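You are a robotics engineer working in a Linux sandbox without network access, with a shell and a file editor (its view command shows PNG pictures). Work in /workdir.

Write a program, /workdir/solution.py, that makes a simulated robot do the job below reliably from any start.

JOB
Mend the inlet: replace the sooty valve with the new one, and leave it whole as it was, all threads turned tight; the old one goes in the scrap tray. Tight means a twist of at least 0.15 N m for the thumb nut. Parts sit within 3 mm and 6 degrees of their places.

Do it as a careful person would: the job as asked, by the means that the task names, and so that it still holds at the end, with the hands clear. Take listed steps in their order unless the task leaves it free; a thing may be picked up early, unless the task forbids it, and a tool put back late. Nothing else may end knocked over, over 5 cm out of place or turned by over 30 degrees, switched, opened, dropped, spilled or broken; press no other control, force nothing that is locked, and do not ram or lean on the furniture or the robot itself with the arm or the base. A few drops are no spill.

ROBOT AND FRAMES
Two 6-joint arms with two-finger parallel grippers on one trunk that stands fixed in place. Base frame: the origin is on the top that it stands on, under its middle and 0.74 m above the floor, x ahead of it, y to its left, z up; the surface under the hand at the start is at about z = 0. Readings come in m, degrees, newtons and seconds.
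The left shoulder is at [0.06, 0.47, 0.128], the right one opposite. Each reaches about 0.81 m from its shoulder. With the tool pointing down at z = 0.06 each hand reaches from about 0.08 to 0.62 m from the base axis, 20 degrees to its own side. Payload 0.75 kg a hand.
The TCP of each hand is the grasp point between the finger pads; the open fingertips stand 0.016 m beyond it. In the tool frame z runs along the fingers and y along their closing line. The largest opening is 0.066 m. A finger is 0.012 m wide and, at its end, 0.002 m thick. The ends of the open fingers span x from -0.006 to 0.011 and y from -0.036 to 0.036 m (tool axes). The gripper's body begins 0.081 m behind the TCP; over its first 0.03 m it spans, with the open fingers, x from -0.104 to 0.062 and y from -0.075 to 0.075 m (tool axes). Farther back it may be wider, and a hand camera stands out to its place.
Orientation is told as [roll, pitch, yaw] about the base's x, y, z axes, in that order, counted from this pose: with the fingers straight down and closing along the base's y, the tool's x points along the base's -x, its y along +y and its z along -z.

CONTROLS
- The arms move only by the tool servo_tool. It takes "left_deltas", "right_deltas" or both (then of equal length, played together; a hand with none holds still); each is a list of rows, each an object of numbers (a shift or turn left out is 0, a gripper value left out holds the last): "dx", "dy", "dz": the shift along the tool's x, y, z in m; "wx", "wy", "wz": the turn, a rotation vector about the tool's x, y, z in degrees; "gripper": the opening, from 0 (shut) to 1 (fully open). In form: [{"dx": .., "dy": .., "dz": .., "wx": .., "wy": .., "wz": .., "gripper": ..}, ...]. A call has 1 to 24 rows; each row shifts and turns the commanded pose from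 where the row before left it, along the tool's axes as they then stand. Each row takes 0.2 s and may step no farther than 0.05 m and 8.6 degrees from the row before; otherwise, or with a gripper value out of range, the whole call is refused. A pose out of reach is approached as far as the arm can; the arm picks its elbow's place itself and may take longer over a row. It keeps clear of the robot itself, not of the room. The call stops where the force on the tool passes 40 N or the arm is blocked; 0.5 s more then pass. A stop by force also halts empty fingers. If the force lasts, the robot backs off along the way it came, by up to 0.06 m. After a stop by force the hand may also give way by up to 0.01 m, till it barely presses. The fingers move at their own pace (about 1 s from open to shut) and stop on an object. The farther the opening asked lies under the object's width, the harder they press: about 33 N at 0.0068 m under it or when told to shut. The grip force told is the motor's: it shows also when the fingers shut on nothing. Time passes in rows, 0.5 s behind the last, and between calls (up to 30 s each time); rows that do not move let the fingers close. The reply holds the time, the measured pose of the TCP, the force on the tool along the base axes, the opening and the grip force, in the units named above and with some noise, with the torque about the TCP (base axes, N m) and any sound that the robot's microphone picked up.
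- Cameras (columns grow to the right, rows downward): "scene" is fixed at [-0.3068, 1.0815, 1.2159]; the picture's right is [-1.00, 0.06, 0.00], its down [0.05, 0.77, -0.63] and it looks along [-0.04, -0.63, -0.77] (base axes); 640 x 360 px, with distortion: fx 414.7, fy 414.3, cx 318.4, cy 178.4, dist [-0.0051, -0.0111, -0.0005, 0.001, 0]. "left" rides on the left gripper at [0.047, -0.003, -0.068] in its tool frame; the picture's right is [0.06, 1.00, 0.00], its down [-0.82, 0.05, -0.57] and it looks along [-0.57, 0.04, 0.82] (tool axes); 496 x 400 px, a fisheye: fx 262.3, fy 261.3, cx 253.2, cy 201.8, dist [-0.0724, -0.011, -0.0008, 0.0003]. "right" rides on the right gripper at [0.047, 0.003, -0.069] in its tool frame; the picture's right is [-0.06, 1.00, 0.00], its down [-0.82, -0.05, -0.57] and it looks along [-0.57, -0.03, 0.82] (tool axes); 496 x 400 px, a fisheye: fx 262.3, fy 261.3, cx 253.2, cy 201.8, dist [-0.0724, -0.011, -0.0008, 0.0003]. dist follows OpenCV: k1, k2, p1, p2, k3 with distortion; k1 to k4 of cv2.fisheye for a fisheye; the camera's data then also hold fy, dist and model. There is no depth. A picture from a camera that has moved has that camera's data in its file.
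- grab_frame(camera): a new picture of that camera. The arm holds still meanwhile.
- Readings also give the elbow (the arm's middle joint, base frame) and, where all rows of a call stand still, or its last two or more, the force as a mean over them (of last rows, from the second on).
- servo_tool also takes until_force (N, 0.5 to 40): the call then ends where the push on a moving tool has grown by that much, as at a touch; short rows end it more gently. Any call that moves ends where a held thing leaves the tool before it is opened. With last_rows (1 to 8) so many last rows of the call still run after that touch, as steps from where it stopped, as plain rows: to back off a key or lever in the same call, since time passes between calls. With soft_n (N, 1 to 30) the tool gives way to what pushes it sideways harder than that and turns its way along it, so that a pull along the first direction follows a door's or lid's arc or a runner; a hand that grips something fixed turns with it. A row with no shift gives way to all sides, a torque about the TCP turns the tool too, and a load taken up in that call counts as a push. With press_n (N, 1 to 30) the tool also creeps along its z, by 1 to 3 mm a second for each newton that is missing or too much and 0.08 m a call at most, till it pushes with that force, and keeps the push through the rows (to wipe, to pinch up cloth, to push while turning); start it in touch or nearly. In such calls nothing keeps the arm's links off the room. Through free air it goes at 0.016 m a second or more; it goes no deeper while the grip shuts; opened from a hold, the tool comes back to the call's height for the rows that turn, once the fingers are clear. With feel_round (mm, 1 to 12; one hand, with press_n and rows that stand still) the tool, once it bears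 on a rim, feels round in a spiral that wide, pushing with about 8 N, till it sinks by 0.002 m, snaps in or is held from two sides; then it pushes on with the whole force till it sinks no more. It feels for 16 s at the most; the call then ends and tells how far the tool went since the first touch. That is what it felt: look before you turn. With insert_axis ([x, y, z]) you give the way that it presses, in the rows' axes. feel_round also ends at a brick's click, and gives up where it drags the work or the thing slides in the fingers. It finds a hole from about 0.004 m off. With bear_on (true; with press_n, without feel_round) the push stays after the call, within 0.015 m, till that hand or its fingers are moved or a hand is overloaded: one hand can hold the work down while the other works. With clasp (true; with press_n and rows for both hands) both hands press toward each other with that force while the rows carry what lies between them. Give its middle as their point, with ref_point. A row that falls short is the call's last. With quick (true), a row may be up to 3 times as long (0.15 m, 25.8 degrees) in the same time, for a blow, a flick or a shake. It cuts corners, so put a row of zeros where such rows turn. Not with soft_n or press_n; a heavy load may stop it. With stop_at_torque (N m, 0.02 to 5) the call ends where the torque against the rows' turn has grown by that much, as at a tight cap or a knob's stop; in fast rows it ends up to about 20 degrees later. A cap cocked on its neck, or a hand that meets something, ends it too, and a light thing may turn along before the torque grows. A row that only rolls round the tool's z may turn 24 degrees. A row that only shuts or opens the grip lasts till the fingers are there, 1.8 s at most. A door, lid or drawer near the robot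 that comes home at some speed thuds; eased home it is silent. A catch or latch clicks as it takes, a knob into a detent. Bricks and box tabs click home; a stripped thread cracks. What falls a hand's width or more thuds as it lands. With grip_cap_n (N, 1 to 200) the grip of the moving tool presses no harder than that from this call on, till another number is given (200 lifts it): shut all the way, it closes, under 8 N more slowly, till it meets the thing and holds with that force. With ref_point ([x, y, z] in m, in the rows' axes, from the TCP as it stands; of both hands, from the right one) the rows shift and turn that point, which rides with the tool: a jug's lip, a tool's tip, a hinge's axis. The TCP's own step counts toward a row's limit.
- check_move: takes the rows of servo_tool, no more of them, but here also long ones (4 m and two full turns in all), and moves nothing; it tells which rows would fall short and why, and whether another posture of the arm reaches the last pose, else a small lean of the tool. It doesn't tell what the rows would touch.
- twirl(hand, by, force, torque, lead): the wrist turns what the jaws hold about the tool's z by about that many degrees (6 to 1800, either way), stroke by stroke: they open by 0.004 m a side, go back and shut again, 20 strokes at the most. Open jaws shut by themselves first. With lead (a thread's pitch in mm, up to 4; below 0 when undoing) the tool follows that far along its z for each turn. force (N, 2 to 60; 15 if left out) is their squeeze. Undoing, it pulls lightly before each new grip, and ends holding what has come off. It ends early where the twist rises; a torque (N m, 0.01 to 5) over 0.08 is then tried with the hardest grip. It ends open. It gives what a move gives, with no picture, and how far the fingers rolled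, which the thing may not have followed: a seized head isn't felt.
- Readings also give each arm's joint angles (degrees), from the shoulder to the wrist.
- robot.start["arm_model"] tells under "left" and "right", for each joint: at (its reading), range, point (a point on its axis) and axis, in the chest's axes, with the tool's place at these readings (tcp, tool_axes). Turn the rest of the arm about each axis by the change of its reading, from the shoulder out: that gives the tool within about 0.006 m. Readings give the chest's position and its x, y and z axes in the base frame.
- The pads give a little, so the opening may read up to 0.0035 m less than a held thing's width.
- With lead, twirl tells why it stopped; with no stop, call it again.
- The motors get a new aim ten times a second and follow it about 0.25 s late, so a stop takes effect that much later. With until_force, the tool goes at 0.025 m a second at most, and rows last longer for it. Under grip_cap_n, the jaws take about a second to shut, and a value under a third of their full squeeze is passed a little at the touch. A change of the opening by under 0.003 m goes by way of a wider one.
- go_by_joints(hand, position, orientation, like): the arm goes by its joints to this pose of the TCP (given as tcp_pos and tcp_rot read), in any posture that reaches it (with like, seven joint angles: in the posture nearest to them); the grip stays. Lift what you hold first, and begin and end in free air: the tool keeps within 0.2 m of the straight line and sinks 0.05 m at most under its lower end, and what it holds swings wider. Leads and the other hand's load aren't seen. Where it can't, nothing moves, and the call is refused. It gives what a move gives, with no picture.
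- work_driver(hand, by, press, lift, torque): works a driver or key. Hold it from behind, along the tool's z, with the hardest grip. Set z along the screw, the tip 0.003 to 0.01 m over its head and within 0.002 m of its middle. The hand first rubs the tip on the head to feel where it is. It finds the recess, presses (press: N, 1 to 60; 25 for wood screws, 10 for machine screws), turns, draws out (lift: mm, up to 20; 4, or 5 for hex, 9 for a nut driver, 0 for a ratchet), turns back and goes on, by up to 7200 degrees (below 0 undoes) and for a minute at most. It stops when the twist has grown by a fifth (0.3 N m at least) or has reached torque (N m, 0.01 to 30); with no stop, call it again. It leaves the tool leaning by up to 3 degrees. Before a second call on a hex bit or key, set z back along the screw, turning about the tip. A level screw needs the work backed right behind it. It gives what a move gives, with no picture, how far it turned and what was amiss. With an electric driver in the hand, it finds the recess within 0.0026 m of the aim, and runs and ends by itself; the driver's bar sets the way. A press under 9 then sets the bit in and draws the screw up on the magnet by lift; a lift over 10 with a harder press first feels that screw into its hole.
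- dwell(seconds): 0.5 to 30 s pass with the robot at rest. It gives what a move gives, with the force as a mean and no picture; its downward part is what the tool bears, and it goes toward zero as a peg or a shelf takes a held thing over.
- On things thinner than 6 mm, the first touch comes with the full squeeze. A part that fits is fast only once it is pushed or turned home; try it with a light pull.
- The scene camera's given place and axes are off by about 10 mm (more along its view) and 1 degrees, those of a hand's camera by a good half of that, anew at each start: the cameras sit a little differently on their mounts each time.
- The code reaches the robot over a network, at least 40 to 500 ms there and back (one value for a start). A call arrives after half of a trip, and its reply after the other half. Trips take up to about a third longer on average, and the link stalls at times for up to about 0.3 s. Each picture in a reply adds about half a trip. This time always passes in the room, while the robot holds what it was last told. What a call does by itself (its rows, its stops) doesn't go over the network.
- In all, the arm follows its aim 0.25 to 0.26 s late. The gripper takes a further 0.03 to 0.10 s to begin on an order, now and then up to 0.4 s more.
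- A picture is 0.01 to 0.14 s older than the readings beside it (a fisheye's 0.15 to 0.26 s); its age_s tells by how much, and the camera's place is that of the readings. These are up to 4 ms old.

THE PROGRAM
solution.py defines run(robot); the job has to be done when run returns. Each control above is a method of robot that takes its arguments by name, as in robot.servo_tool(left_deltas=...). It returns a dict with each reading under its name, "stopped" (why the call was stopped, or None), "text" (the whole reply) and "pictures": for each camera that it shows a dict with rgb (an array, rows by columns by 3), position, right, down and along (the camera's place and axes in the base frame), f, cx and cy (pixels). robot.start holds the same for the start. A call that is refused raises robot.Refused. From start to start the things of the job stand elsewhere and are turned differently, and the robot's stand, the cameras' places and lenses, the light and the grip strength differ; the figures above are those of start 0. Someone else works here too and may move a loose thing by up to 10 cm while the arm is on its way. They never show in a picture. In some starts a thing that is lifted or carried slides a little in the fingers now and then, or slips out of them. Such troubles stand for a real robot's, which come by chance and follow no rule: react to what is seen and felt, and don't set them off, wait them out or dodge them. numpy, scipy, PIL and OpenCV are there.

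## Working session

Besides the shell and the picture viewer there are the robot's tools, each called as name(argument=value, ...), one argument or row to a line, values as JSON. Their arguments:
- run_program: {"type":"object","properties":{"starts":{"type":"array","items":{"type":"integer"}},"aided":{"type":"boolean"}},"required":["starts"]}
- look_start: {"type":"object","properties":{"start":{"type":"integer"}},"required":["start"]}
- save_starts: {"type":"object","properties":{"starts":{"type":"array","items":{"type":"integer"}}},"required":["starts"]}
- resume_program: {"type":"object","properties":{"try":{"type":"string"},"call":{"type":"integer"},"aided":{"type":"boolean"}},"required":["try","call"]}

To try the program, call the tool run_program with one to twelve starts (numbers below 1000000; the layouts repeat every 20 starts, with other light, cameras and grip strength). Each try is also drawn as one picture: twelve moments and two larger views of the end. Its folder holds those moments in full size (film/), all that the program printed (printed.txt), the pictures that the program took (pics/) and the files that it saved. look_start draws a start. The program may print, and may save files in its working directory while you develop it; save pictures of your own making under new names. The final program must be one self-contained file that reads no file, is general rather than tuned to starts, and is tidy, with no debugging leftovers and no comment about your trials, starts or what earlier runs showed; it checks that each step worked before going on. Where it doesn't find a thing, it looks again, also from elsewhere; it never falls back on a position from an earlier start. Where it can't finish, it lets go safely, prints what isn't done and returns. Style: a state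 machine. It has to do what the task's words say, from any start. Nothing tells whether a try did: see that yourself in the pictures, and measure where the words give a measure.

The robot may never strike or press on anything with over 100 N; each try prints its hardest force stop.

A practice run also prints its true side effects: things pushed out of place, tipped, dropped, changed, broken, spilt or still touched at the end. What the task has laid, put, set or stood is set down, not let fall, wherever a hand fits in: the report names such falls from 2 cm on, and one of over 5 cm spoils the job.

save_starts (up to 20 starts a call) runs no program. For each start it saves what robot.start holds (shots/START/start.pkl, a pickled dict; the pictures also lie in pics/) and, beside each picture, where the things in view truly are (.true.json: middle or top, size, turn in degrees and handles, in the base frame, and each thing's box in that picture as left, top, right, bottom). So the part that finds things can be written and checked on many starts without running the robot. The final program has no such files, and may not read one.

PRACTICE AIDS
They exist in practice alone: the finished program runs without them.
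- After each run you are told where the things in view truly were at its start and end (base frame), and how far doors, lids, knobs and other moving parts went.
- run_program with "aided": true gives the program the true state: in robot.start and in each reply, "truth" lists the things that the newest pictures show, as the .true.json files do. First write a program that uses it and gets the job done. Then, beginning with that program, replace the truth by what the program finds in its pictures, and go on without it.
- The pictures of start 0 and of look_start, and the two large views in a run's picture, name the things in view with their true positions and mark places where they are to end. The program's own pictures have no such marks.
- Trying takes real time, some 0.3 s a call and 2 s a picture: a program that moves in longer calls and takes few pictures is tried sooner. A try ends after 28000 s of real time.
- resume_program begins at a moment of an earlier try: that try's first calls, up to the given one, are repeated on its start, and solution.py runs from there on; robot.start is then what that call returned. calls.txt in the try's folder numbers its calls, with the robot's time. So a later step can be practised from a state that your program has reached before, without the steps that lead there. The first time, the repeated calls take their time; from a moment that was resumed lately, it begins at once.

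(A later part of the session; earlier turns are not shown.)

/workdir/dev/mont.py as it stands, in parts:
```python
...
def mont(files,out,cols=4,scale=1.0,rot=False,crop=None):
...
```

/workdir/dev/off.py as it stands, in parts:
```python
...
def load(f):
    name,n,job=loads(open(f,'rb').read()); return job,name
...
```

```bash
cd /workdir && cat src/80_job.py dev/hooks.py build.py dev/sum.sh dev/show.py dev/off.py dev/sub.py
```

```text
# ------------------------------------------------------------------ the job

class Job(Fitter):
    """The state machine: each state is a method that gives the name of the next."""

    def __init__(self, robot):
        super().__init__(robot)
        self.robot, self.surveyed, self.tight, self.troubles = robot, False, [], []

    def run(self, state="find_bench"):
        while state != "end":
            try:
                state = getattr(self, state)()
            except (Trouble, self.robot.Refused) as trouble:
                print(f"{state}: {trouble}")
                note('TROUBLE', trouble)
                self.troubles.append(state)
                state = "give_up" if self.troubles.count(state) > 5 or len(self.troubles) > 15 else "recover"

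    def find_bench(self):
        """Finds the housing roughly, in the first pictures or from farther viewpoints."""
        pictures = self.robot.start["pictures"]
        for arm in self.arms:
            arm.measure_mount(View(pictures[arm.name]))
        views = [(View(pictures[arm.name], arm.gains), arm.camera) for arm in self.arms]
        for x in (0.22, 0.36, None):
            score, bench = max((find_plate(*seen, (0.1, 0.5), (-0.25, 0.25), range(-30, 31, 10)) for seen in views),
                               key=lambda found: found[0])
            if score > 0.45:
                break
            if x is None:
                print("Nothing is done: the housing is not to be seen.")
                return "end"
            for arm in self.arms:
                arm.follow(arm.line(downward((x, 0.14 * arm.side, 0.34))))
            views = [(arm.picture(), arm.camera) for arm in self.arms]
        for arm in self.arms:
            arm.calibration.bench = bench
        return "survey"

    def survey(self):
        """Each arm looks at the housing from two sides, which shows how it is bent, and at its side of the bench."""
        for arm in self.arms[::-1]:
            self.take_turn(arm)
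            self.travel(arm, self.reachable(arm, self.housing.pose @ downward((0.01, 0.06 * arm.side, 0.24))))
            self.find_housing(arm, first=not self.surveyed)
            self.travel(arm, self.reachable(arm, self.housing.pose @ downward((0, 0.06 * arm.side, 0.2), -70 * arm.side)))
            self.look(arm)
            if self.tray.lost or self.new.lost:
                self.travel(arm, downward((-0.04, 0.17 * arm.side, 0.23)))
                view = self.look(arm)
                for part in (self.tray, self.new):
                    if part.lost:
                        note('found', part.name, self.locate(arm, view, part), mm(six(part.place)))
        self.surveyed = True
        return "choose"

    def choose(self):
        """The step that the state of the parts calls for."""
        if any(part.lost for part in self.parts):
            return "search"
        if self.seated(self.old):
            if any(map(self.seated, self.nuts)):
                return "unscrew"
            return "lift_manifold" if self.seated(self.manifold) else "scrap_old"
        steps = [("scrap_old", self.in_tray(self.old.middle)), ("fit_valve", self.seated(self.new)),
                 ("fit_manifold", self.seated(self.manifold)),
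                 ("tighten", all(nut in self.tight for nut in self.nuts if self.seated(nut))),
                 ("start_nut", all(map(self.seated, self.nuts)))]
        return next((step for step, done in steps if not done), "inspect")

    def search(self):
        """Looks for a lost part, first near where it was last, then all over the bench."""
        part = next(part for part in self.parts if part.lost)
        last = part.middle[:2]
        spots = sorted(itertools.product((0.02, -0.17), (-0.38, -0.19, 0, 0.19, 0.38)), key=lambda p: np.linalg.norm(p - last))
        for yaw, (x, y) in itertools.product((0, 70), [last] + spots):
            arm = self.arms[int(y < self.arms[0].base[1, 3])]
            goal = self.reachable(arm, downward((x, y, 0.23), -yaw * arm.side))
            self.take_turn(arm)
            if self.ease(arm, goal) < np.inf and self.room(self.obstacles(arm), goal, FULL_OPENING) > 0.012:
                self.travel(arm, goal, FULL_OPENING)
                view = self.look(arm)
                if self.find_on_housing(arm, view, part) or self.locate(arm, view, part):
                    return "choose"
        raise Trouble(f"the {part.name} is nowhere to be seen")

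    def unscrew(self):
        self.take_off(next(filter(self.seated, self.nuts)))
        return "choose"

    def lift_manifold(self):
        self.set_down(*self.fetch(self.manifold, self.parking(self.manifold), 0.02))
        return "choose"

    def scrap_old(self):
        places = [(0.2 * k + yaw % 180 / 60, self.tray.place @ self.old.resting(turn(Z, yaw) @ R, (0, 0), TRAY_FLOOR))
                  for k, R in enumerate(self.old.lying) for yaw in (0, 180)]
        arm, place = self.fetch(self.old, places, 0.04)
        in_tray = inverse(self.tray.place) @ place
        if not self.locate(arm, self.hover(arm, place, 0.045), self.tray):
            self.tray.lost = True
            raise Trouble("the scrap tray is not where it was")
        self.set_down(arm, self.tray.place @ in_tray)
        return "choose"

    def fit_valve(self):
        self.seat_flange(self.new, VALVE_SEAT)
        return "choose"

    def fit_manifold(self):
        self.seat_flange(self.manifold, MANIFOLD_SEAT)
        return "choose"

    def start_nut(self):
        self.put_on(next(nut for nut in self.nuts if not self.seated(nut)))
        return "choose"

    def tighten(self):
        nut = next(nut for nut in self.nuts if self.seated(nut) and nut not in self.tight)
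        if self.run_down(nut):
            self.tight.append(nut)
            return "choose"
        if self.height(nut) > 0.002:
            self.take_off(nut)
        raise Trouble("a thumb nut did not come tight")

    def inspect(self):
        """Sees that the old valve still lies in the tray, and takes the hands away."""
        arm = self.arms[int(self.tray.middle[1] < self.arms[0].base[1, 3])]
        self.take_turn(arm)
        self.travel(arm, self.reachable(arm, downward((*self.tray.middle[:2], 0.2))), FULL_OPENING)
        view = self.look(arm)
        for part in (self.tray, self.old):
            part.lost = not self.locate(arm, view, part)
        if self.choose() != "inspect":
            raise Trouble("the sooty valve is not seen in the tray")
        self.travel(arm, self.home(arm))
        print("Done: the new valve is in, both nuts are tight and the sooty valve lies in the scrap tray.")
        return "end"

    def recover(self):
        """Frees both hands, and looks the housing over anew."""
        for arm in sorted(self.arms, key=lambda arm: arm.load is not None):
            self.free_hand(arm)
            self.travel(arm, self.home(arm))
        return "survey"

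    def free_hand(self, arm):
        part = arm.load
        if part:
            arm.grip(0, 35)
            if arm.width > max(part.grasp.width / 2, 0.002):
                self.move(arm, arm.line(self.reachable(arm, raised(arm.pose, 0.03)), 0.006))
                self.measure_hold(arm, self.look(arm))
                return self.put_away(arm)
            part.put(Table, part.place)
            part.lost = True
        if distance(arm.pose, self.home(arm))[0] > 0.05:
            self.withdraw(arm, arm.width + 0.01 if arm.squeeze > 3 else arm.width)
        arm.load = None

    def give_up(self):
        """Lowers what is held till it rests, lets go and tells what is left."""
        for arm in self.arms:
            try:
                if arm.load:
                    self.touch_down(arm, arm.pose, arm.pose[2, 3])
                    self.release(arm, Table, arm.load.place)
                self.free_hand(arm)
                self.travel(arm, self.home(arm))
            except (Trouble, self.robot.Refused) as trouble:
                print(f"give_up: {trouble}")
        left = [("the sooty valve is not in the scrap tray", self.in_tray(self.old.middle) and not self.old.lost),
                ("the new valve is not fitted", self.seated(self.new)),
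                ("the manifold is not on its seat", self.seated(self.manifold)),
                ("the nuts have not both been tightened", len(self.tight) == len(self.nuts))]
        print("Not finished:", "; ".join(text for text, done in left if not done) or "the last check failed")
        return "end"


def run(robot):
    Job(robot).run()
import pickle, traceback, time, base64, zlib
np.set_printoptions(linewidth=200, suppress=True, precision=4)
LOG = dict(calls=[], learn=[], fits=[], notes=[], moves=[])
STATE = None
def mm(x): return np.r_[x[:3]*1e3, np.degrees(x[3:])].round(1) + 0
def note(*a):
    LOG['notes'].append('%d ' % Spy.n + ' '.join(' '.join(str(x) for x in a).split()).replace('[ ', '[').replace(' ]', ']'))
class Spy:
    n = 0
    def __init__(s, robot): s.r = robot; s.start = robot.start; s.Refused = robot.Refused
    def __getattr__(s, name):
        f = getattr(s.r, name)
        def call(**k):
            Spy.n += 1
            o = f(**k)
            c = {a: b for a, b in o.items() if a != 'pictures'}
            if 'pictures' in o: c['pictures'] = {h: {a: b for a, b in p.items() if a != 'rgb'} for h, p in o['pictures'].items()}
            LOG['calls'].append((Spy.n, name, k, c))
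            return o
        return call
_pic = Arm.picture
def picture(s):
    v = _pic(s); v.id = (Spy.n, s.name); v.q = s.q.copy(); v.width = s.width; return v
Arm.picture = picture
_learn = Belief.learn
def learn(s, function, fit, floor):
    pred = function(s.x)
    _learn(s, function, fit, floor)
    LOG['learn'].append(dict(n=Spy.n, what=function.__name__, id=getattr(fit.view, 'id', None), q=getattr(fit.view, 'q', None), T=fit.T, info=fit.info, pull=fit.pull, pred=pred, post=function(s.x), x=s.x.copy(), good=fit.good, sought=fit.sought))
Belief.learn = learn
_fit = Fit.__init__
def fit_init(s, view, lines, prior, *a, **k):
    _fit(s, view, lines, prior, *a, **k); s.view = view
    LOG['fits'].append(dict(id=getattr(view, 'id', None), prior=prior, T=s.T, good=s.good, sought=s.sought, score=s.score, px=view.pixels(apply(s.T, s.points)).astype(np.float32), misses=s.misses.astype(np.float32),
                            all=np.vstack([np.zeros((0, 2))]+[view.pixels(apply(s.T, l[0])) for l in lines(inverse(s.T)[:3, 3])]).astype(np.float32)))
Fit.__init__ = fit_init
_follow = Arm.follow
def follow(s, path, *a, **k):
    q0, t0 = s.q.copy(), s.pose
    r = _follow(s, path, *a, **k)
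    LOG['moves'].append(dict(n=Spy.n, arm=s.name, q0=q0, goal=path[-1], q=s.q.copy(), miss=gap(s.pose, s.tool(path[-1])), way=gap(s.tool(path[-1]), t0), stopped=s.stopped, k=k))
    return r
Arm.follow = follow
def _wrap(name):
    f = getattr(Job, name)
    def g(s):
        note('==', name)
        robot = s.robot
        for a in s.arms + [s]: a.robot = None
        open('state_%03d.pkl' % Spy.n, 'wb').write(dumps((name, Spy.n, s)))
        for a in s.arms + [s]: a.robot = robot
        return f(s)
    setattr(Job, name, g)
import io
class _P(pickle.Pickler):
    def persistent_id(s, o):
        return _NAMES.get(id(o))
class _U(pickle.Unpickler):
    def persistent_load(s, n): return eval(n)
_NAMES = {id(v): k for k, v in list(globals().items()) if isinstance(v, Shape) or (isinstance(v, type) and v.__module__ == Job.__module__) or k.endswith('_GRASPS')}
for _k in [k for k in _NAMES.values() if k.endswith('_GRASPS')]:
    for _i, _g in enumerate(globals()[_k]): _NAMES[id(_g)] = '%s[%d]' % (_k, _i)
def dumps(o):
    b = io.BytesIO(); _P(b).dump(o); return b.getvalue()
def loads(b): return _U(io.BytesIO(b)).load()
for _n in [n for n, f in vars(Job).items() if callable(f) and f.__code__.co_argcount == 1 and not n.startswith('_') and n != 'choose']: _wrap(_n)
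_look = Bench.look
def look(s, arm, view=None):
    t0, h0, n = arm.pose, s.housing.pose, len(LOG['fits']); v = _look(s, arm, view)
    note('look', arm.name[0], ' '.join('%d/%d' % (f['good'], f['sought']) for f in LOG['fits'][n:]), 'corr', mm(gap(arm.pose, t0)), 'slid', mm(gap(s.housing.pose, h0))[[0, 1, 5]], 'at', (1000 * arm.pose[:3, 3]).round().astype(int)); return v
Bench.look = look
_fp = Bench.fit_part
def fit_part(s, arm, view, part, T, *a, **k):
    f = _fp(s, arm, view, part, T, *a, **k)
    note('  fit', part.name, '%d/%d' % (f.good, f.sought), 'moved', mm(gap(f.place, T)), 'tilt %.0f' % angle(f.place[:3, 2], Z)); return f
Bench.fit_part = fit_part
_plan = Planner.plan
def plan(s, part, *a):
    t = time.process_time(); holds, place = _plan(s, part, *a)
    note('plan', part.name, *['%s g%d %s' % (arm.name, part.grasps.index(g), (1000 * T[:3, 3]).round()) for arm, g, T in holds], 'to', (1000 * place[:3, 3]).round(), 'cpu %.1f' % (time.process_time() - t)); return holds, place
Planner.plan = plan
def resume(robot):
    name, Spy.n, job = loads(zlib.decompress(base64.b64decode(STATE)))
    for a in job.arms + [job]: a.robot = robot
    return job, name
def main(robot):
    if not STATE: return _run(robot)
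    job, state = resume(robot)
    job.run(state)
_run = globals().get('run')
def run(robot):
    t = time.process_time()
    try: main(Spy(robot))
    except Exception: print(traceback.format_exc()[-1500:])
    pickle.dump(LOG, open('log.pkl', 'wb'))
    open('notes.txt', 'w').write('\n'.join(LOG['notes']) + '\n')
    print('calls', Spy.n, 'pics', sum(c[1] == 'grab_frame' for c in LOG['calls']), 'cpu %.0f' % (time.process_time() - t))
"""python3 build.py [--final] [dev files...] [--state pkl]  -> solution.py"""
import sys,glob,base64,zlib
args=sys.argv[1:]
final='--final' in args
state=None
if '--state' in args:
    i=args.index('--state'); state=args[i+1]; del args[i:i+2]
files=sorted(glob.glob('/workdir/src/*.py'))
if not final: files+=['/workdir/dev/hooks.py']+args
txt='\n\n'.join(open(f).read().rstrip('\n')+'\n' for f in files)
if state: txt+='\nSTATE=%r\n'%base64.b64encode(zlib.compress(open(state,'rb').read())).decode()
compile(txt,'solution.py','exec')
open('/workdir/solution.py','w').write(txt)
print(len(txt.splitlines()),'lines')
for d in /workdir/runs/$1*; do echo "#### $(basename $d)"; grep -E "${2:-==|TROUBLE}" $d/notes.txt | cut -c1-${3:-130} | sed 's/== //' | tr '\n' '|'; echo; done
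"""python3 dev/show.py RUN ids [-s scale] [-c cols] [-k crop] : pictures with the last fits drawn"""
import sys,glob,pickle,cv2,numpy as np,argparse
sys.path.insert(0,'/workdir/dev')
from mont import mont
a=argparse.ArgumentParser();a.add_argument('run');a.add_argument('ids',nargs='*');a.add_argument('-c',type=int,default=3);a.add_argument('-s',type=float,default=1.3);a.add_argument('-k',type=int,nargs=4);a.add_argument('-n',action='store_true');a.add_argument('-o',default='tmp/m.png');a.add_argument('-m',type=int,default=3)
a=a.parse_args()
d=sorted(glob.glob('runs/%s*'%a.run))[0]
L=pickle.load(open(d+'/log.pkl','rb'))
fs=sorted(glob.glob(d+'/pics/*.png'),key=lambda f:int(f.split('/')[-1].split('_')[0]))
num=lambda f:int(f.split('/')[-1].split('_')[0])
calls=[c[0] for c in L['calls'] if c[1]=='grab_frame'];fs=[f for f in fs if num(f)>0];order=dict(zip(fs,calls));fs=list(order);num=order.get
if a.ids: fs=[f for i in a.ids for f in fs if int(i.split('-')[0])<=num(f)<=int(i.split('-')[-1])]
ims=[];s=a.s
for f in fs:
    im=cv2.resize(cv2.imread(f),None,fx=s,fy=s,interpolation=cv2.INTER_CUBIC)
    F=[x for x in L['fits'] if x['id'] and x['id'][0]==num(f) and x.get('keep',True)][-a.m:]
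    if not a.n:
      for x in F:
        for p in x['all']: cv2.circle(im,tuple(((p+.5)*s-.5).round().astype(int)),1,(255,0,255),-1)
        for p,e in zip(x['px'],x['misses']): cv2.circle(im,tuple(((p+.5)*s-.5).round().astype(int)),1,(0,255,0) if abs(e)<1 else (0,255,255) if e>0 else (0,0,255),-1)
    if a.k: im=im[int(a.k[1]*s):int(a.k[3]*s),int(a.k[0]*s):int(a.k[2]*s)].copy()
    cv2.putText(im,str(num(f))+f.split('_')[-1][0]+' '+' '.join('%d/%d'%(x['good'],x['sought']) for x in F),(3,14),0,0.5,(0,255,255),1)
    ims.append(im)
mont(ims,a.o,a.c)
"""offline: from off import *; job,name=load('runs/007_start0/state_013.pkl')"""
import glob,sys,os
sys.path.insert(0,'/workdir/dev')
for _f in sorted(glob.glob('/workdir/src/*.py'))+['/workdir/dev/hooks.py']: exec(compile(open(_f).read(),_f,'exec'))
from mont import mont
def load(f):
    name,n,job=loads(open(f,'rb').read()); return job,name
def runlog(run):
    d=sorted(glob.glob('/workdir/runs/%s*'%run))[0]; L=pickle.load(open(d+'/log.pkl','rb'))
    num=lambda f:int(os.path.basename(f).split('_')[0])
    fs=[f for f in sorted(glob.glob(d+'/pics/*.png'),key=num) if num(f)>0]
    cs=[c for c in L['calls'] if c[1]=='grab_frame']; L['pics']={}
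    for f,c in zip(fs[-len(cs):],cs):
        p=dict(list(c[3]['pictures'].values())[0]); p['rgb']=cv2.imread(f)[:,:,::-1].copy(); L['pics'][c[0]]=p
    return L
def drawfit(v,fits,s=2,lines=None):
    im=cv2.resize(np.clip(v.rgb[:,:,::-1],0,255).astype(np.uint8),None,fx=s,fy=s,interpolation=cv2.INTER_CUBIC)
    for f in fits:
        if lines:
            for l in lines(inverse(f.T)[:3,3]):
                for a in v.pixels(apply(f.T,l[0])): cv2.circle(im,tuple(((a+.5)*s-.5).round().astype(int)),1,(255,0,255),-1)
        for a,e in zip(v.pixels(apply(f.T,f.points)),f.misses):
            cv2.circle(im,tuple(((a+.5)*s-.5).round().astype(int)),1,(0,255,0) if abs(e)<.7 else (0,255,255) if e>0 else (0,0,255),-1)
    return im
def wire(im,v,T,pts,s,col=(255,0,255),closed=True):
    pts=np.asarray(pts,float)
    if closed: pts=np.vstack([pts,pts[:1]])
    q=np.vstack([np.linspace(a,b,8) for a,b in zip(pts,pts[1:])])
    cv2.polylines(im,[(((v.pixels(apply(T,q))+.5)*s-.5)*8).round().astype(np.int32)],False,col,1,cv2.LINE_AA,shift=3)
def zoom(v,s): return cv2.resize(np.clip(v.rgb[:,:,::-1],0,255).astype(np.uint8),None,fx=s,fy=s,interpolation=cv2.INTER_CUBIC)
def crop(im,c,h):
    im=cv2.copyMakeBorder(im,2*h,2*h,2*h,2*h,0); x,y=np.clip(np.asarray(c).astype(int)+2*h,h,np.array(im.shape[1::-1])-h); return im[y-h:y+h,x-h:x+h].copy()
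def benchfit(L,n): return [f for f in L['fits'] if f['id'] and f['id'][0]==n][0]['T']
def sub(f,*pairs):
    s=open(f).read()
    for a,b in zip(pairs[::2],pairs[1::2]):
        assert a in s,(f,a)
        s=s.replace(a,b)
    open(f,'w').write(s)
def cut(f,a,b,new):
    s=open(f).read(); i=s.index(a); j=s.index(b,i) if b else len(s)
    open(f,'w').write(s[:i]+new+s[j:])
```

```bash
cd /workdir && ls runs | tail -8 && ls runs/012_start2 | head -30 && sed -n 1,200p runs/012_start2/notes.txt | grep -v "  fit" | cut -c1-150 | sed -n 20,75p
```

```text
007_start0
008_start0
009_start0
010_start0
011_start0
012_start1
012_start2
012_start3
calls.txt
film
film.png
log.pkl
notes.txt
pics
printed.txt
solution.py
state_000.pkl
state_014.pkl
state_028.pkl
state_077.pkl
state_082.pkl
state_091.pkl
state_103.pkl
state_107.pkl
state_116.pkl
state_128.pkl
state_132.pkl
state_141.pkl
state_153.pkl
state_157.pkl
state_166.pkl
state_178.pkl
state_182.pkl
state_191.pkl
state_203.pkl
state_207.pkl
state_216.pkl
state_228.pkl
7 fit new valve 0/0 moved [0. 0. 0. 0. 0. 0.] tilt 36
7 fit new valve 5/15 moved [0.9 0.9 0.1 -1.6 -4. 1.6] tilt 32
7 fit new valve 4/14 moved [1.4 -1.9 2.3 -0.1 -0.7 -2.] tilt 36
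7 fit new valve 7/18 moved [0.9 -0.3 0.7 4.6 -10.8 0.7] tilt 36
7 fit new valve 6/21 moved [-3.8 -3.4 -0.8 1.5 -9.7 -3.] tilt 36
7 found new valve False [0. 0. 0. 0. 0. 0.]
10 look l 209/240 corr [-5.8 6.7 -1.6 -1.9 -1.4 -0.6] slid [0. 0. 0.] at [34 55 232]
12 look l 233/270 corr [-0.3 2.7 -0.1 0.2 0. 0.1] slid [0. 0. 0.] at [0 62 197]
14 look l 157/185 corr [3.6 2. 1.7 0.1 0.1 0.] slid [0. 0. 0.] at [-37 173 234]
14 fit new valve 14/20 moved [-1.5 -0.1 0.2 1.4 0.4 5.2] tilt 80
14 fit new valve 12/18 moved [1.3 0.4 -0.2 -0.5 -0.3 -8.2] tilt 80
14 fit new valve 13/22 moved [2.3 5.4 -0.9 1.1 -3.5 -8.7] tilt 106
14 fit new valve 5/10 moved [-1. 2.8 -6.7 3.6 -1.6 -1.3] tilt 142
14 fit new valve 1/2 moved [-0.9 0.3 -1.3 1.4 0.1 -1.] tilt 37
14 fit new valve 6/15 moved [0.1 3.2 -6.9 3.2 2.5 1.2] tilt 142
14 fit new valve 3/6 moved [-0.2 1.1 -2.1 -2.1 3. 1.7] tilt 4
14 fit new valve 0/0 moved [0. 0. 0. 0. 0. 0.] tilt 145
14 fit new valve 3/11 moved [0. 1. -1.9 5. 0.6 0.3] tilt 41
14 found new valve False [0. 0. 0. 0. 0. 0.]
14 == search
17 look r 202/231 corr [1.2 0.2 1.6 0.3 0. -0.2] slid [0. 0. 0.] at [1 3 227]
17 fit new valve 9/43 moved [-0.2 2.2 1.7 8.6 4.6 1.] tilt 101
17 fit new valve 7/44 moved [-1.1 -0.4 -0.4 9.4 4.9 -0.2] tilt 101
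17 fit new valve 10/14 moved [0.1 3.4 0.9 8.2 0.7 1.3] tilt 85
17 fit new valve 3/10 moved [-0.5 -1.5 1.3 -2. 8. 3.7] tilt 56
17 fit new valve 5/11 moved [1.5 -0.1 6.8 9.3 0.6 -2.5] tilt 57
17 fit new valve 9/44 moved [-2.1 -5.3 0.5 -2. -8.5 2.] tilt 33
19 look r 213/236 corr [-0.5 -0.2 -0.2 -0.1 0. 0.1] slid [0. 0. 0.] at [19 0 230]
19 fit new valve 6/44 moved [-0.4 0. 2.1 8.8 4.4 1.1] tilt 101
19 fit new valve 8/45 moved [1. 6.4 2.5 8.6 4.4 0.9] tilt 102
19 fit new valve 12/16 moved [-1.6 0.1 1.1 11.4 3.3 1.7] tilt 89
19 fit new valve 9/45 moved [-1. 0.7 1.4 -4.8 -12.7 2.2] tilt 38
19 fit new valve 5/13 moved [-0.3 0. 0.2 1.3 5.8 0.6] tilt 57
19 fit new valve 10/15 moved [-0.8 2.2 0.5 6.7 4.9 0.6] tilt 88
19 fit new valve 4/9 moved [-0.9 -0.7 0.5 2.2 -4.1 -1.2] tilt 114
19 fit new valve 8/10 moved [-0.7 1.2 -2.1 -0.9 -0.2 1.3] tilt 110
19 fit new valve 10/17 moved [-0.2 0.2 -0.4 -0.5 7.3 -0.8] tilt 58
22 look l 152/163 corr [0.4 -0.5 0. 0.2 0.1 0.] slid [0. 0. 0.] at [21 191 227]
25 look r 149/164 corr [-0.6 0.7 -0.6 -0.3 0.1 0.] slid [0. 0. 0.] at [19 -191 223]
25 fit new valve 4/8 moved [-2.4 -1.7 -0.8 1.4 -0.8 3.] tilt 36
25 fit new valve 4/17 moved [-1.1 -2.6 0.5 5. 3.2 -2.2] tilt 42
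25 fit new valve 0/0 moved [0. 0. 0. 0. 0. 0.] tilt 36
25 fit new valve 6/20 moved [-1.2 -4. 1.3 -0.2 -3. 4.8] tilt 34
25 fit new valve 12/40 moved [1.4 -3.6 -0.3 -2.8 -6.9 -4.1] tilt 7
25 fit new valve 4/7 moved [0. -4.2 -4.6 -0.9 -2.4 -0.8] tilt 177
25 fit new valve 5/8 moved [-1.9 1.2 -1.9 0.7 -4.1 -0.1] tilt 176
25 fit new valve 13/40 moved [-0.5 5.3 4.8 9.7 -8. -6.3] tilt 13
25 fit new valve 0/0 moved [0. 0. 0. 0. 0. 0.] tilt 145
25 fit new valve 5/9 moved [-0.5 -2.7 -3.2 0.5 -5.3 3.9] tilt 175
28 look l 35/36 corr [-1. 1.1 -1.5 0.3 0.1 0.] slid [0. 0. 0.] at [-169 192 223]
28 fit new valve 43/73 moved [0.3 -0.2 0.4 1.6 -0.2 5.5] tilt 81
28 fit new valve 36/73 moved [-0.2 -0.2 1.2 3. -3. 5.6] tilt 47
28 fit new valve 32/37 moved [0.1 1.5 -1.2 -2.6 10.9 5.4] tilt 134
28 fit new valve 31/31 moved [0.3 -0.8 -0.5 4.4 -9.6 5.2] tilt 100
28 fit new valve 37/73 moved [-0.9 0.7 1.6 4.1 -2.2 -9.1] tilt 47
28 fit new valve 32/37 moved [-0.3 1.1 -0.2 -2.5 11.4 -8.7] tilt 134
```

```bash
cd /workdir && python3 - <<'E'
import pickle
for r,(a,b) in (('012_start2',(58,72)),('012_start3',(58,66))):
    L=pickle.load(open('runs/%s/log.pkl'%r,'rb'))
    for n,name,k,c in L['calls']:
        if a<=n<=b:
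            h='left' if 'left_deltas' in k or k.get('camera')=='left' else 'right'
            print(n,name,len(k.get(h+'_deltas',[])),c.get('time'),c.get(h+'_tcp_pos'),c.get(h+'_grip_width'),c.get(h+'_grasp_force'),c.get('stopped'))
            if c.get('stopped'): print(c['text'][:900])
E
```

```text
58 servo_tool 3 151.4 [0.2058, 0.0203, 0.1494] 0.0188 33.4 None
59 servo_tool 16 155.1 [0.2057, 0.0204, 0.1499] 0.0188 32.8 None
60 servo_tool 3 156.5 [0.2055, 0.0199, 0.1501] 0.0298 0.0 None
61 servo_tool 16 160.2 [0.2057, 0.0196, 0.1499] 0.0298 0.1 None
62 grab_frame 0 None None None None None
63 servo_tool 3 162.1 [0.2059, 0.0197, 0.1499] 0.0188 32.9 None
64 servo_tool 16 165.8 [0.2053, 0.0199, 0.1504] 0.0186 33.0 None
65 servo_tool 3 167.2 [0.2053, 0.0197, 0.1505] 0.0296 0.2 None
66 servo_tool 16 171.0 [0.2054, 0.0195, 0.1494] 0.0296 0.0 None
67 servo_tool 3 172.2 [0.2051, 0.0186, 0.154] 0.0296 0.1 None
68 servo_tool 3 173.3 [0.2057, 0.0197, 0.1543] 0.0296 0.1 None
69 servo_tool 3 174.7 [0.206, 0.0197, 0.1544] 0.0204 33.6 None
70 servo_tool 16 178.4 [0.2055, 0.0202, 0.1563] 0.0204 32.7 None
71 servo_tool 6 180.2 [0.2052, 0.0195, 0.16] 0.0204 33.6 None
72 servo_tool 7 182.2 [0.2053, 0.0195, 0.175] 0.0204 33.1 None
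58 servo_tool 16 163.7 [0.3098, 0.0553, 0.1544] 0.0203 32.8 None
59 servo_tool 6 165.8 [0.3097, 0.0557, 0.1584] 0.0203 32.8 None
60 servo_tool 7 168.1 [0.3098, 0.0563, 0.1713] 0.0203 33.0 None
61 grab_frame 0 None None None None None
62 servo_tool 24 175.0 [0.2112, -0.029, 0.2035] 0.0203 33.2 None
63 servo_tool 23 180.5 [0.1446, -0.0657, 0.0545] 0.0203 33.0 None
64 grab_frame 0 None None None None None
65 servo_tool 4 183.3 [0.2175, -0.4357, 0.2741] 0.066 0.0 None
66 servo_tool 3 184.8 [0.1447, -0.0653, 0.054] 0.0203 33.1 None
```

View /workdir/start0/pics/000_scene.png

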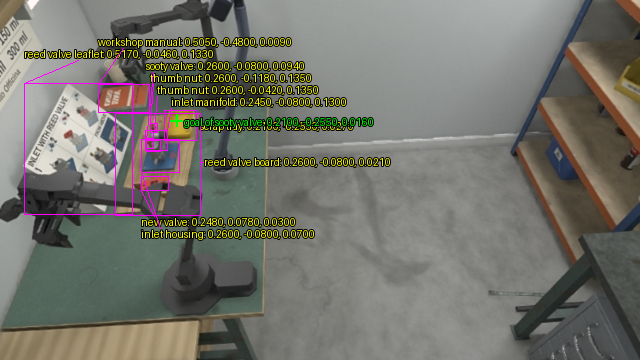

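```bash
cd /workdir && python3 - <<'E'
import pickle
for r,(a,b) in (('012_start2',(72,80)),):
    L=pickle.load(open('runs/%s/log.pkl'%r,'rb'))
    for n,name,k,c in L['calls']:
        if a<=n<=b:
            h='left' if 'left_deltas' in k or k.get('camera')=='left' else 'right'
            print(n,name,len(k.get(h+'_deltas',[])),c.get('time'),c.get(h+'_tcp_pos'),c.get(h+'_grip_width'),c.get(h+'_grasp_force'),c.get('stopped'))
            if c.get('stopped'): print(c['text'][:1200])
    print(L['calls'][72][3].get('truth'))
E
cat runs/012_start2/printed.txt | head -30; grep -n "plan\|TROUBLE\|==" runs/012_start[123]/notes.txt | cut -c1-170 | head -60
```

```text
72 servo_tool 7 182.2 [0.2053, 0.0195, 0.175] 0.0204 33.1 None
73 grab_frame 0 None None None None None
74 servo_tool 24 188.4 [0.3112, -0.2253, 0.2768] 0.0204 33.1 None
75 servo_tool 24 193.7 [0.2276, -0.4311, 0.2803] 0.0204 33.0 None
76 servo_tool 2 194.7 [0.2272, -0.4317, 0.2807] 0.0204 33.0 None
77 servo_tool 24 197.9 [0.1762, -0.2278, 0.1554] 0.0 26.2 stopped in row 13 (right hand): the held thing left the tool; the commanded pose is now the measured one
time: 197.9
left_tcp_pos: [0.2106, 0.4227, 0.2757]
left_tcp_rot: [-0.9, 2.2, -3.4]
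left_force: [0.0, -0.3, 0.6]
left_moment: [0.02, 0.01, -0.04]
left_grip_width: 0.066
left_grasp_force: 0.0
left_joint angles: [15.8, -35.8, 0.0, 112.5, 1.4, 105.3, 12.7]
left_elbow: [-0.0631, 0.505, 0.4059]
right_tcp_pos: [0.1762, -0.2278, 0.1554]
right_tcp_rot: [-3.0, -2.2, 57.8]
right_force: [0.1, 0.1, -3.3]
right_moment: [0.12, -0.08, 0.02]
right_grip_width: 0.0
right_grasp_force: 26.2
right_joint angles: [66.8, -16.3, 0.0, 121.4, -3.4, 73.3, 10.0]
right_elbow: [0.049, -0.4949, 0.433]
right joints allow a turn about the tool's z of: [160.0, -180.0]
chest position: [0.0001, 0.0001, 0.1281]
chest axes: [[1.0, 0.0, 0.0], [0.0, 1.0, 0.0], [0.0, 0.0, 1.0]]
heard: thud
stopped in row 13 (right hand): the held thing left the tool; the commanded pose is now the measured one
78 servo_tool 4 199.3 [0.2116, 0.4221, 0.2741] 0.066 0.1 None
79 servo_tool 3 200.5 [0.1762, -0.2273, 0.1564] 0.0 26.1 None
80 servo_tool 3 201.9 [0.1761, -0.2272, 0.1565] 0.01 0.1 None
[{'name': 'new valve', 'centre': [0.082, 0.172, 0.021], 'size': [0.1, 0.046, 0.033], 'yaw': 110.0, 'tilt': 80, 'foot_top_z': [-0.004, 0.047]}, {'name': 'inlet manifold', 'centre': [0.195, -0.03, 0.13], 'size': [0.1, 0.075, 0.039], 'yaw': -90.0, 'tilt': 0, 'foot_top_z': [0.111, 0.15]}, {'name': 'thumb nut', 'centre': [0.21, 0.007, 0.162], 'size': [0.022, 0.022, 0.036], 'yaw': 148.0, 'tilt': 0, 'foot_top_z': [0.143, 0.18]}, {'name': 'thumb nut', 'centre': [0.21, -0.068, 0.135], 'size': [0.022, 0.022, 0.036], 'yaw': -90.0, 'tilt': 0, 'foot_top_z': [0.117, 0.153]}, {'name': 'sooty valve', 'centre': [0.21, -0.03, 0.095], 'size': [0.1, 0.046, 0.033], 'yaw': -90.0, 'tilt': 0, 'foot_top_z': [0.078, 0.111]}, {'name': 'scrap tray', 'top': [0.16, -0.205, 0.016], 'size': [0.144, 0.104], 'yaw': -90.0}, {'name': 'inlet housing', 'centre':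 [0.21, -0.03, 0.07], 'size': [0.14, 0.124, 0.115], 'yaw': -90.0, 'tilt': 0, 'foot_top_z': [0.012, 0.127]}, {'name': 'reed valve board', 'centre': [0.21, -0.03, 0.021], 'size': [0.52, 0.24, 0.042], 'yaw': -90.0, 'tilt': 0, 'foot_top_z': [0.0, 0.042]}, {'name': 'reed valve leaflet', 'centre': [0.452, -0.079, 0.133], 'size': [0.42, 0.193, 0.265], 'yaw': -89.0, 'tilt': 0, 'foot_top_z': [0.0, 0.265]}, {'name': 'scrap tray', 'centre': [0.16, -0.205, 0.027], 'size': [0.15, 0.11, 0.03], 'yaw': -90.0, 'tilt': 0, 'foot_top_z': [0.012, 0.042]}]
unscrew: the right arm was stopped: stopped in row 13 (right hand): the held thing left the tool; the commanded pose is now the measured one
search: the right arm was stopped: stopped in row 16 (right hand): the arm was blocked (upper arm on something outside); the commanded pose is now the measured one
search: the right arm was stopped: stopped in row 15 (right hand): the arm was blocked (upper arm on something outside); the commanded pose is now the measured one
search: the right arm was stopped: stopped in row 16 (right hand): the arm was blocked (upper arm on something outside); the commanded pose is now the measured one
search: the right arm was stopped: stopped in row 16 (right hand): the arm was blocked (upper arm on something outside); the commanded pose is now the measured one
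search: the right arm was stopped: stopped in row 16 (right hand): the arm was blocked (upper arm on something outside); the commanded pose is now the measured one
search: the right arm was stopped: stopped in row 16 (right hand): the arm was blocked (upper arm on something outside); the commanded pose is now the measured one
Not finished: the sooty valve is not in the scrap tray; the new valve is not fitted; the nuts have not both been tightened
calls 232 pics 70 cpu 93
runs/012_start1/notes.txt:1:0 == find_bench
runs/012_start1/notes.txt:2:0 == survey
runs/012_start1/notes.txt:37:14 == unscrew
runs/012_start1/notes.txt:38:14 plan thumb nut left g9 [-0. 38. 117.] to [-220. 200. 0.] cpu 1.1
runs/012_start1/notes.txt:79:85 == unscrew
runs/012_start1/notes.txt:80:85 plan thumb nut left g9 [-0. -38. 117.] to [-220. 280. 0.] cpu 0.9
runs/012_start1/notes.txt:111:143 == lift_manifold
runs/012_start1/notes.txt:112:143 plan manifold right g53 [-1. 0. 111.] to [-206. -200. 0.] cpu 0.2
runs/012_start1/notes.txt:147:166 == scrap_old
runs/012_start1/notes.txt:148:166 plan sooty valve right g61 [-1. -0. 104.] to [-48. -178. 38.] cpu 3.9
runs/012_start1/notes.txt:165:190 == fit_valve
runs/012_start1/notes.txt:166:190 plan new valve left g42 [-4. 164. 29.] right g61 [-101. 122. 178.] to [-1. -0. 104.] cpu 9.5
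runs/012_start1/notes.txt:204:239 == fit_manifold
runs/012_start1/notes.txt:205:239 plan manifold right g53 [-205. -200. 1.] to [-1. -0. 111.] cpu 0.5
runs/012_start1/notes.txt:220:243 plan manifold right g53 [-224. -155. -1.] to [-1. -0. 111.] cpu 0.6
runs/012_start1/notes.txt:231:251 TROUBLE the right arm finds no clear way
runs/012_start1/notes.txt:232:251 == recover
runs/012_start1/notes.txt:235:255 TROUBLE the right arm finds no clear way
runs/012_start1/notes.txt:236:255 == recover
runs/012_start1/notes.txt:243:259 TROUBLE the right arm finds no clear way
runs/012_start1/notes.txt:244:259 == recover
runs/012_start1/notes.txt:251:263 TROUBLE the right arm finds no clear way
runs/012_start1/notes.txt:252:263 == recover
runs/012_start1/notes.txt:259:267 TROUBLE the right arm finds no clear way
runs/012_start1/notes.txt:260:267 == recover
runs/012_start1/notes.txt:267:271 TROUBLE the right arm finds no clear way
runs/012_start1/notes.txt:268:271 == recover
runs/012_start1/notes.txt:275:275 TROUBLE the right arm finds no clear way
runs/012_start1/notes.txt:276:275 == give_up
runs/012_start2/notes.txt:1:0 == find_bench
runs/012_start2/notes.txt:2:0 == survey
runs/012_start2/notes.txt:39:14 == search
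runs/012_start2/notes.txt:76:28 == unscrew
runs/012_start2/notes.txt:77:28 plan thumb nut right g3 [0. 38. 117.] to [-165. -160. 0.] cpu 1.2
runs/012_start2/notes.txt:100:77 TROUBLE the right arm was stopped: stopped in row 13 (right hand): the held thing left the tool; the commanded pose is now the measured o
runs/012_start2/notes.txt:101:77 == recover
runs/012_start2/notes.txt:102:82 == survey
runs/012_start2/notes.txt:107:91 == search
runs/012_start2/notes.txt:236:103 TROUBLE the right arm was stopped: stopped in row 16 (right hand): the arm was blocked (upper arm on something outside); the commanded p
runs/012_start2/notes.txt:237:103 == recover
runs/012_start2/notes.txt:238:107 == survey
runs/012_start2/notes.txt:243:116 == search
runs/012_start2/notes.txt:378:128 TROUBLE the right arm was stopped: stopped in row 15 (right hand): the arm was blocked (upper arm on something outside); the commanded p
runs/012_start2/notes.txt:379:128 == recover
runs/012_start2/notes.txt:380:132 == survey
runs/012_start2/notes.txt:385:141 == search
runs/012_start2/notes.txt:509:153 TROUBLE the right arm was stopped: stopped in row 16 (right hand): the arm was blocked (upper arm on something outside); the commanded p
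runs/012_start2/notes.txt:510:153 == recover
runs/012_start2/notes.txt:511:157 == survey
runs/012_start2/notes.txt:516:166 == search
runs/012_start2/notes.txt:649:178 TROUBLE the right arm was stopped: stopped in row 16 (right hand): the arm was blocked (upper arm on something outside); the commanded p
runs/012_start2/notes.txt:650:178 == recover
runs/012_start2/notes.txt:651:182 == survey
runs/012_start2/notes.txt:656:191 == search
runs/012_start2/notes.txt:786:203 TROUBLE the right arm was stopped: stopped in row 16 (right hand): the arm was blocked (upper arm on something outside); the commanded p
runs/012_start2/notes.txt:787:203 == recover
runs/012_start2/notes.txt:788:207 == survey
runs/012_start2/notes.txt:793:216 == search
runs/012_start2/notes.txt:928:228 TROUBLE the right arm was stopped: stopped in row 16 (right hand): the arm was blocked (upper arm on something outside); the commanded p
runs/012_start2/notes.txt:929:228 == give_up
```

View /workdir/runs/012_start2/film.png

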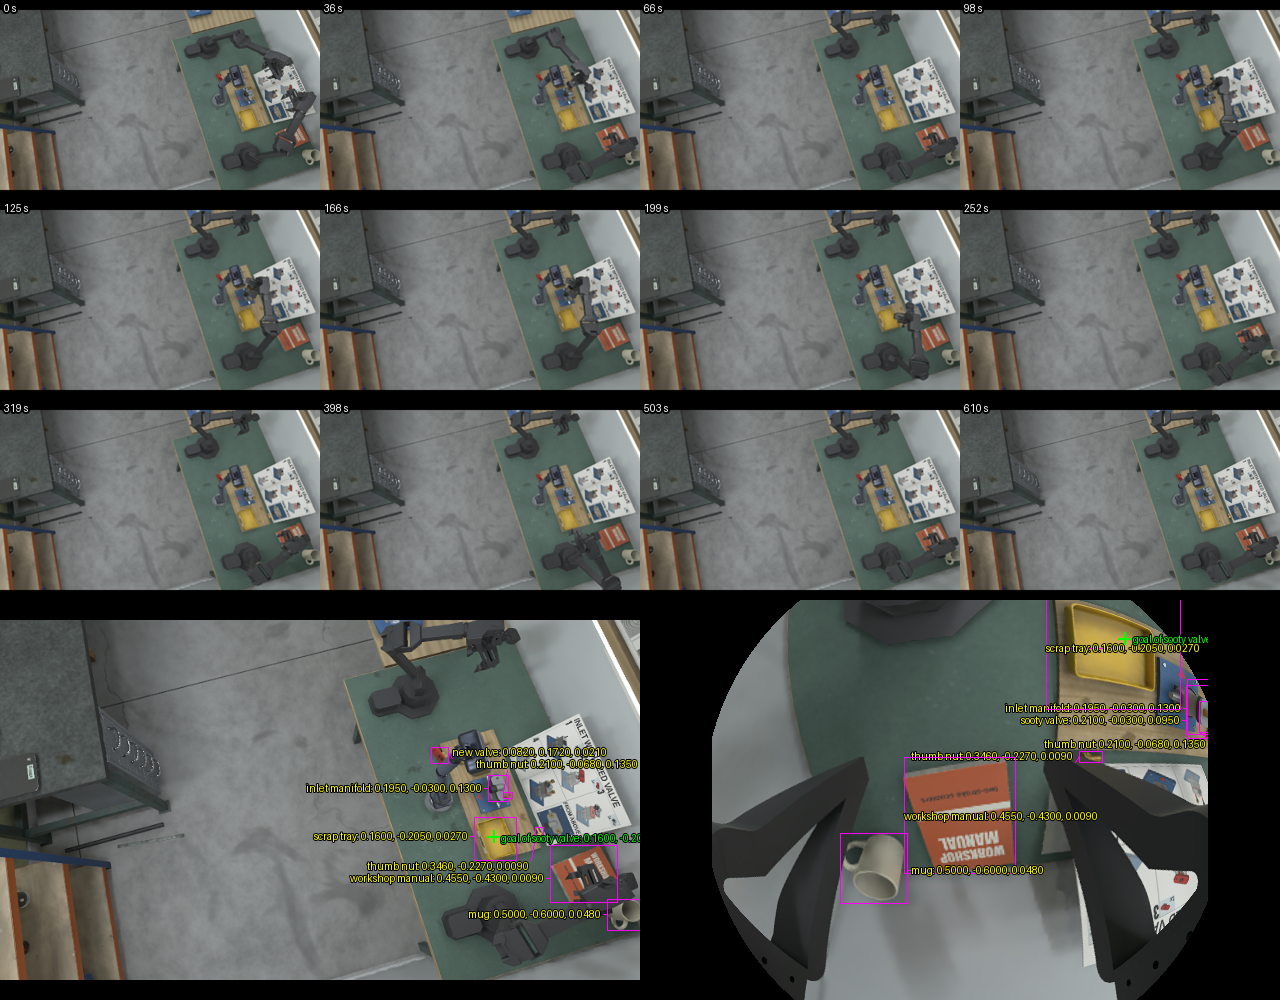

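```bash
cd /workdir && python3 - <<'E'
import pickle
L=pickle.load(open('runs/012_start3/log.pkl','rb'))
for n,name,k,c in L['calls']:
    if 56<=n<=72:
        t=[x for x in c.get('truth',[]) if x['name']=='thumb nut']
        print(n,name,c.get('right_tcp_pos'),c.get('right_tcp_rot'),c.get('right_grip_width'),[(x['centre'],x['tilt']) for x in t] if name=='grab_frame' else '')
E
grep -n "^6[0-9] " runs/012_start3/notes.txt | cut -c1-150
```

```text
56 servo_tool [0.2149, -0.4371, 0.2769] [-3.9, 1.3, 0.6] 0.066 
57 servo_tool [0.2149, -0.4371, 0.2769] [-3.9, 1.3, 0.6] 0.066 
58 servo_tool [0.2149, -0.4371, 0.2769] [-3.9, 1.3, 0.6] 0.066 
59 servo_tool [0.2149, -0.4371, 0.2769] [-3.9, 1.3, 0.6] 0.066 
60 servo_tool [0.2149, -0.4371, 0.2769] [-3.9, 1.3, 0.6] 0.066 
61 grab_frame None None None [([0.309, 0.059, 0.159], 1), ([0.31, -0.018, 0.135], 0)]
62 servo_tool [0.2149, -0.4371, 0.2769] [-3.9, 1.3, 0.6] 0.066 
63 servo_tool [0.2149, -0.4371, 0.2769] [-3.9, 1.3, 0.6] 0.066 
64 grab_frame None None None [([0.147, -0.062, 0.026], 4), ([0.31, -0.018, 0.135], 0)]
65 servo_tool [0.2175, -0.4357, 0.2741] [-5.0, 2.1, 0.0] 0.066 
66 servo_tool [0.2175, -0.4357, 0.274] [-5.1, 2.0, 0.1] 0.066 
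67 servo_tool [0.2174, -0.4357, 0.274] [-5.1, 2.0, 0.1] 0.066 
68 grab_frame None None None [([0.147, -0.059, 0.047], 4), ([0.31, -0.018, 0.135], 0)]
69 servo_tool [0.2173, -0.4357, 0.274] [-5.1, 2.0, 0.1] 0.066 
70 grab_frame None None None [([0.148, -0.061, 0.03], 3), ([0.31, -0.018, 0.135], 0)]
71 servo_tool [0.2154, -0.4355, 0.2758] [-4.8, 1.3, 0.1] 0.066 
72 servo_tool [0.2154, -0.4355, 0.2757] [-4.8, 1.3, 0.1] 0.066 
58:61 look l 162/181 corr [-0.1 0. 0.2 0. 0. 0.] slid [0.3 -0.2 -0.1] at [0 39 172]
59:61 fit thumb nut 52/68 moved [0.1 -0.3 -1.7 -0.9 -0.3 0.1] tilt 1
60:61 hold 0.0203 [-0.2 0.1 0.6 0.3 0.8 -0.1]
61:64 look l 39/41 corr [-0.5 -0.6 -1.4 0. 0. -0.2] slid [0. 0. -0.2] at [-166 -82 52]
62:64 fit thumb nut 4/67 moved [-0.9 1.3 -0.4 2.4 1.6 0.1] tilt 3
63:64 fit thumb nut 4/67 moved [-0.4 0.6 0.2 2. 1.3 0.] tilt 10
64:64 fit thumb nut 11/69 moved [0.8 0.1 0.3 -0.9 -1.9 -0.3] tilt 10
65:64 fit thumb nut 1/64 moved [0.1 -0.1 0.1 0.1 0. 0.] tilt 25
66:64 fit thumb nut 7/75 moved [-0.2 -0.1 -1.1 -1.1 -0.4 0.] tilt 23
67:64 hold 0.0203 [-0.2 0.1 0.6 0.3 0.8 -0.1]
68:64 TROUBLE the thumb nut has slipped
69:64 == recover
70:68 look l 50/52 corr [0.9 0.4 -0.9 0.1 0. -0.1] slid [-0.1 0. -0.1] at [-165 -79 73]
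71:68 fit thumb nut 7/66 moved [-0.9 1.4 -0.2 2.1 1.5 0.1] tilt 3
72:68 fit thumb nut 6/67 moved [-1.6 1.8 2.4 3.7 2.7 0.1] tilt 7
73:68 fit thumb nut 15/68 moved [1. -0.1 -0.3 -2.2 -2.4 -0.2] tilt 10
74:68 fit thumb nut 5/64 moved [0.5 -1. 3.2 -1.3 -0.8 0.1] tilt 26
75:68 fit thumb nut 7/72 moved [0.5 -0.4 -1.3 -1.9 -1.3 -0.1] tilt 23
```

```bash
cd /workdir && python3 dev/show.py 012_start3 61 64 -c 2 -s 1.5 -n; cat dev/t11.py
```

```text
from off import *
import pickle,json
class R:
    Refused=Exception
def fake(n):
    r=R(); r.start=pickle.load(open('shots/%d/start.pkl'%n,'rb')); job=Job(r)
    th={t['name']:t for t in json.load(open('shots/%d/pics/000_scene.true.json'%n))['things'] if 'centre' in t}
    h=np.array(th['inlet housing']['centre'])*[1,1,0]
    for a in job.arms: a.calibration.bench=shift(h)
    job.tray.put(Table,shift(-.05,-.175,.012))
    return job,th,h
if __name__=='__main__':
  for n in map(int,sys.argv[1:]):
    job,th,h=fake(n); v=th.get('new valve')
    for p in job.parts[:4]: p.lost=True; p.carrier=Table
    for sgn in (1,-1):
        c=np.array(v['centre'])-h
        R_=turn(Z,v['yaw']-90)@turn(Y,sgn*v['tilt'])
        job.new.put(Table,job.new.resting(R_,c,v['foot_top_z'][0]+(0.002 if v['tilt']<20 else 0.016 if v['tilt']<60 else 0.004)))
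        LOG['notes'].clear()
        try: holds,place=job.plan(job.new,[(0,VALVE_SEAT)],.035,True)
        except Trouble as e: print(n,e); continue
        print(n,h[:2],c[:2].round(3),v['tilt'],v['yaw'],LOG['notes'][-1][17:],[np.degrees(a.joints(T@g.T)).round().astype(int).tolist() for a,g,T in holds])
```

View /workdir/tmp/m.png

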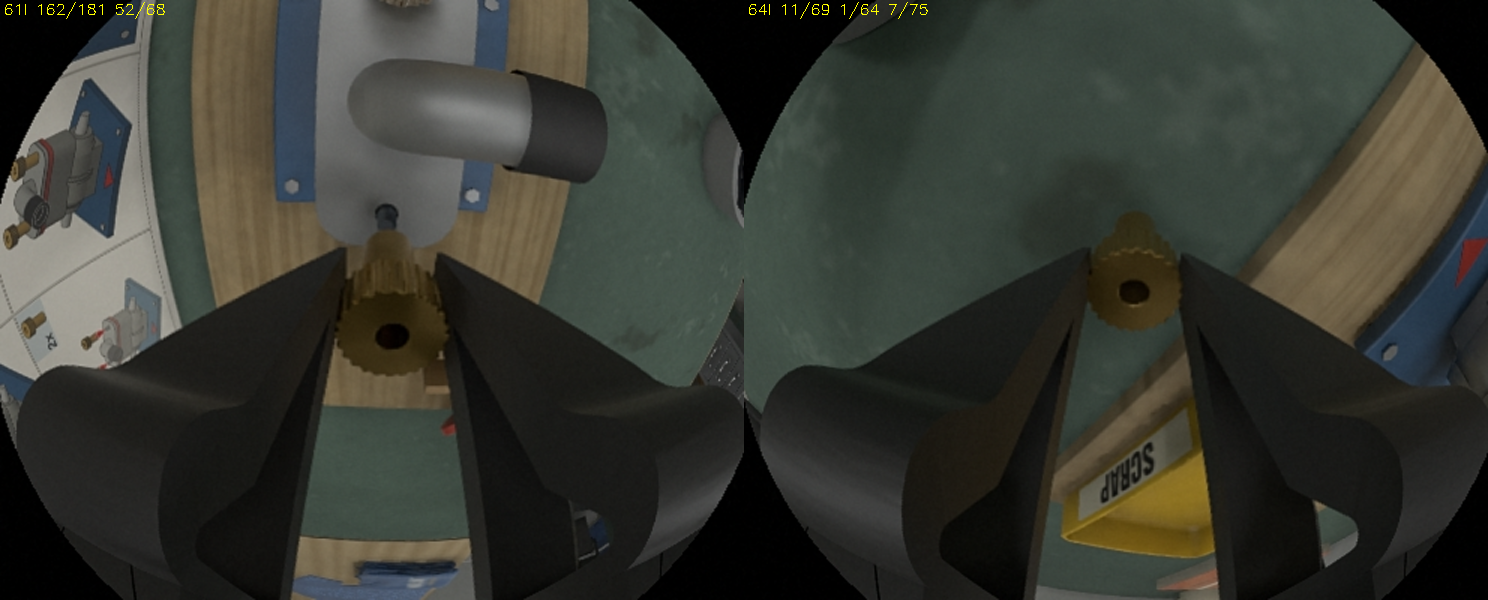

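```bash
cd /workdir && python3 - <<'E'
import pickle,glob
L=pickle.load(open('runs/012_start2/log.pkl','rb'))
for n,name,k,c in L['calls']:
    if n in (103,128): print(n,c['right_tcp_pos'],c['right_joint angles'],c['right_elbow'],c['right_force'])
import numpy as np
for d in sorted(glob.glob('runs/01*')):
    L=pickle.load(open(d+'/log.pkl','rb'))
    for h in ('left','right'):
        e=np.array([c[h+'_elbow'] for n,name,k,c in L['calls'] if h+'_elbow' in c and not c['stopped']])
        print(d,h,e.min(0),e.max(0))
E
python3 - <<'E'
import sys; sys.path.insert(0,'/workdir/dev')
import cv2
from mont import mont
mont([cv2.imread('/workdir/shots/%d/pics/000_scene.png'%i) for i in (1,3,5,7,9,12)],'/workdir/tmp/m.png',2)
E
```

```text
103 [0.0322, -0.3275, 0.2651] [107.6, -41.3, 0.0, 117.5, -4.9, 101.9, 108.2] [0.106, -0.6161, 0.3929] [1.2, -1.5, -1.5]
128 [0.0323, -0.3273, 0.2645] [107.1, -41.3, 0.0, 117.6, -4.5, 101.8, 107.8] [0.105, -0.6171, 0.393] [-0.5, -1.0, -2.4]
runs/010_start0 left [-0.0642  0.2439  0.312 ] [0.1552 0.507  0.411 ]
runs/010_start0 right [-0.063  -0.5072  0.38  ] [ 0.1331 -0.313   0.4341]
runs/011_start0 left [-0.0631  0.503   0.4059] [-0.0631  0.504   0.406 ]
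runs/011_start0 right [ 0.0631 -0.4491  0.4138] [ 0.1141 -0.3749  0.4331]
runs/012_start1 left [-0.0659  0.2611  0.341 ] [0.1631 0.5619 0.434 ]
runs/012_start1 right [-0.0641 -0.5219  0.2838] [ 0.1562 -0.2151  0.434 ]
runs/012_start2 left [-0.0672  0.2988  0.37  ] [0.1341 0.5071 0.434 ]
runs/012_start2 right [-0.065  -0.6172  0.3519] [ 0.1269 -0.2691  0.4341]
runs/012_start3 left [-0.064   0.2289  0.3141] [0.1641 0.506  0.43  ]
runs/012_start3 right [-0.0612 -0.5081  0.3259] [ 0.1838 -0.272   0.42  ]
```

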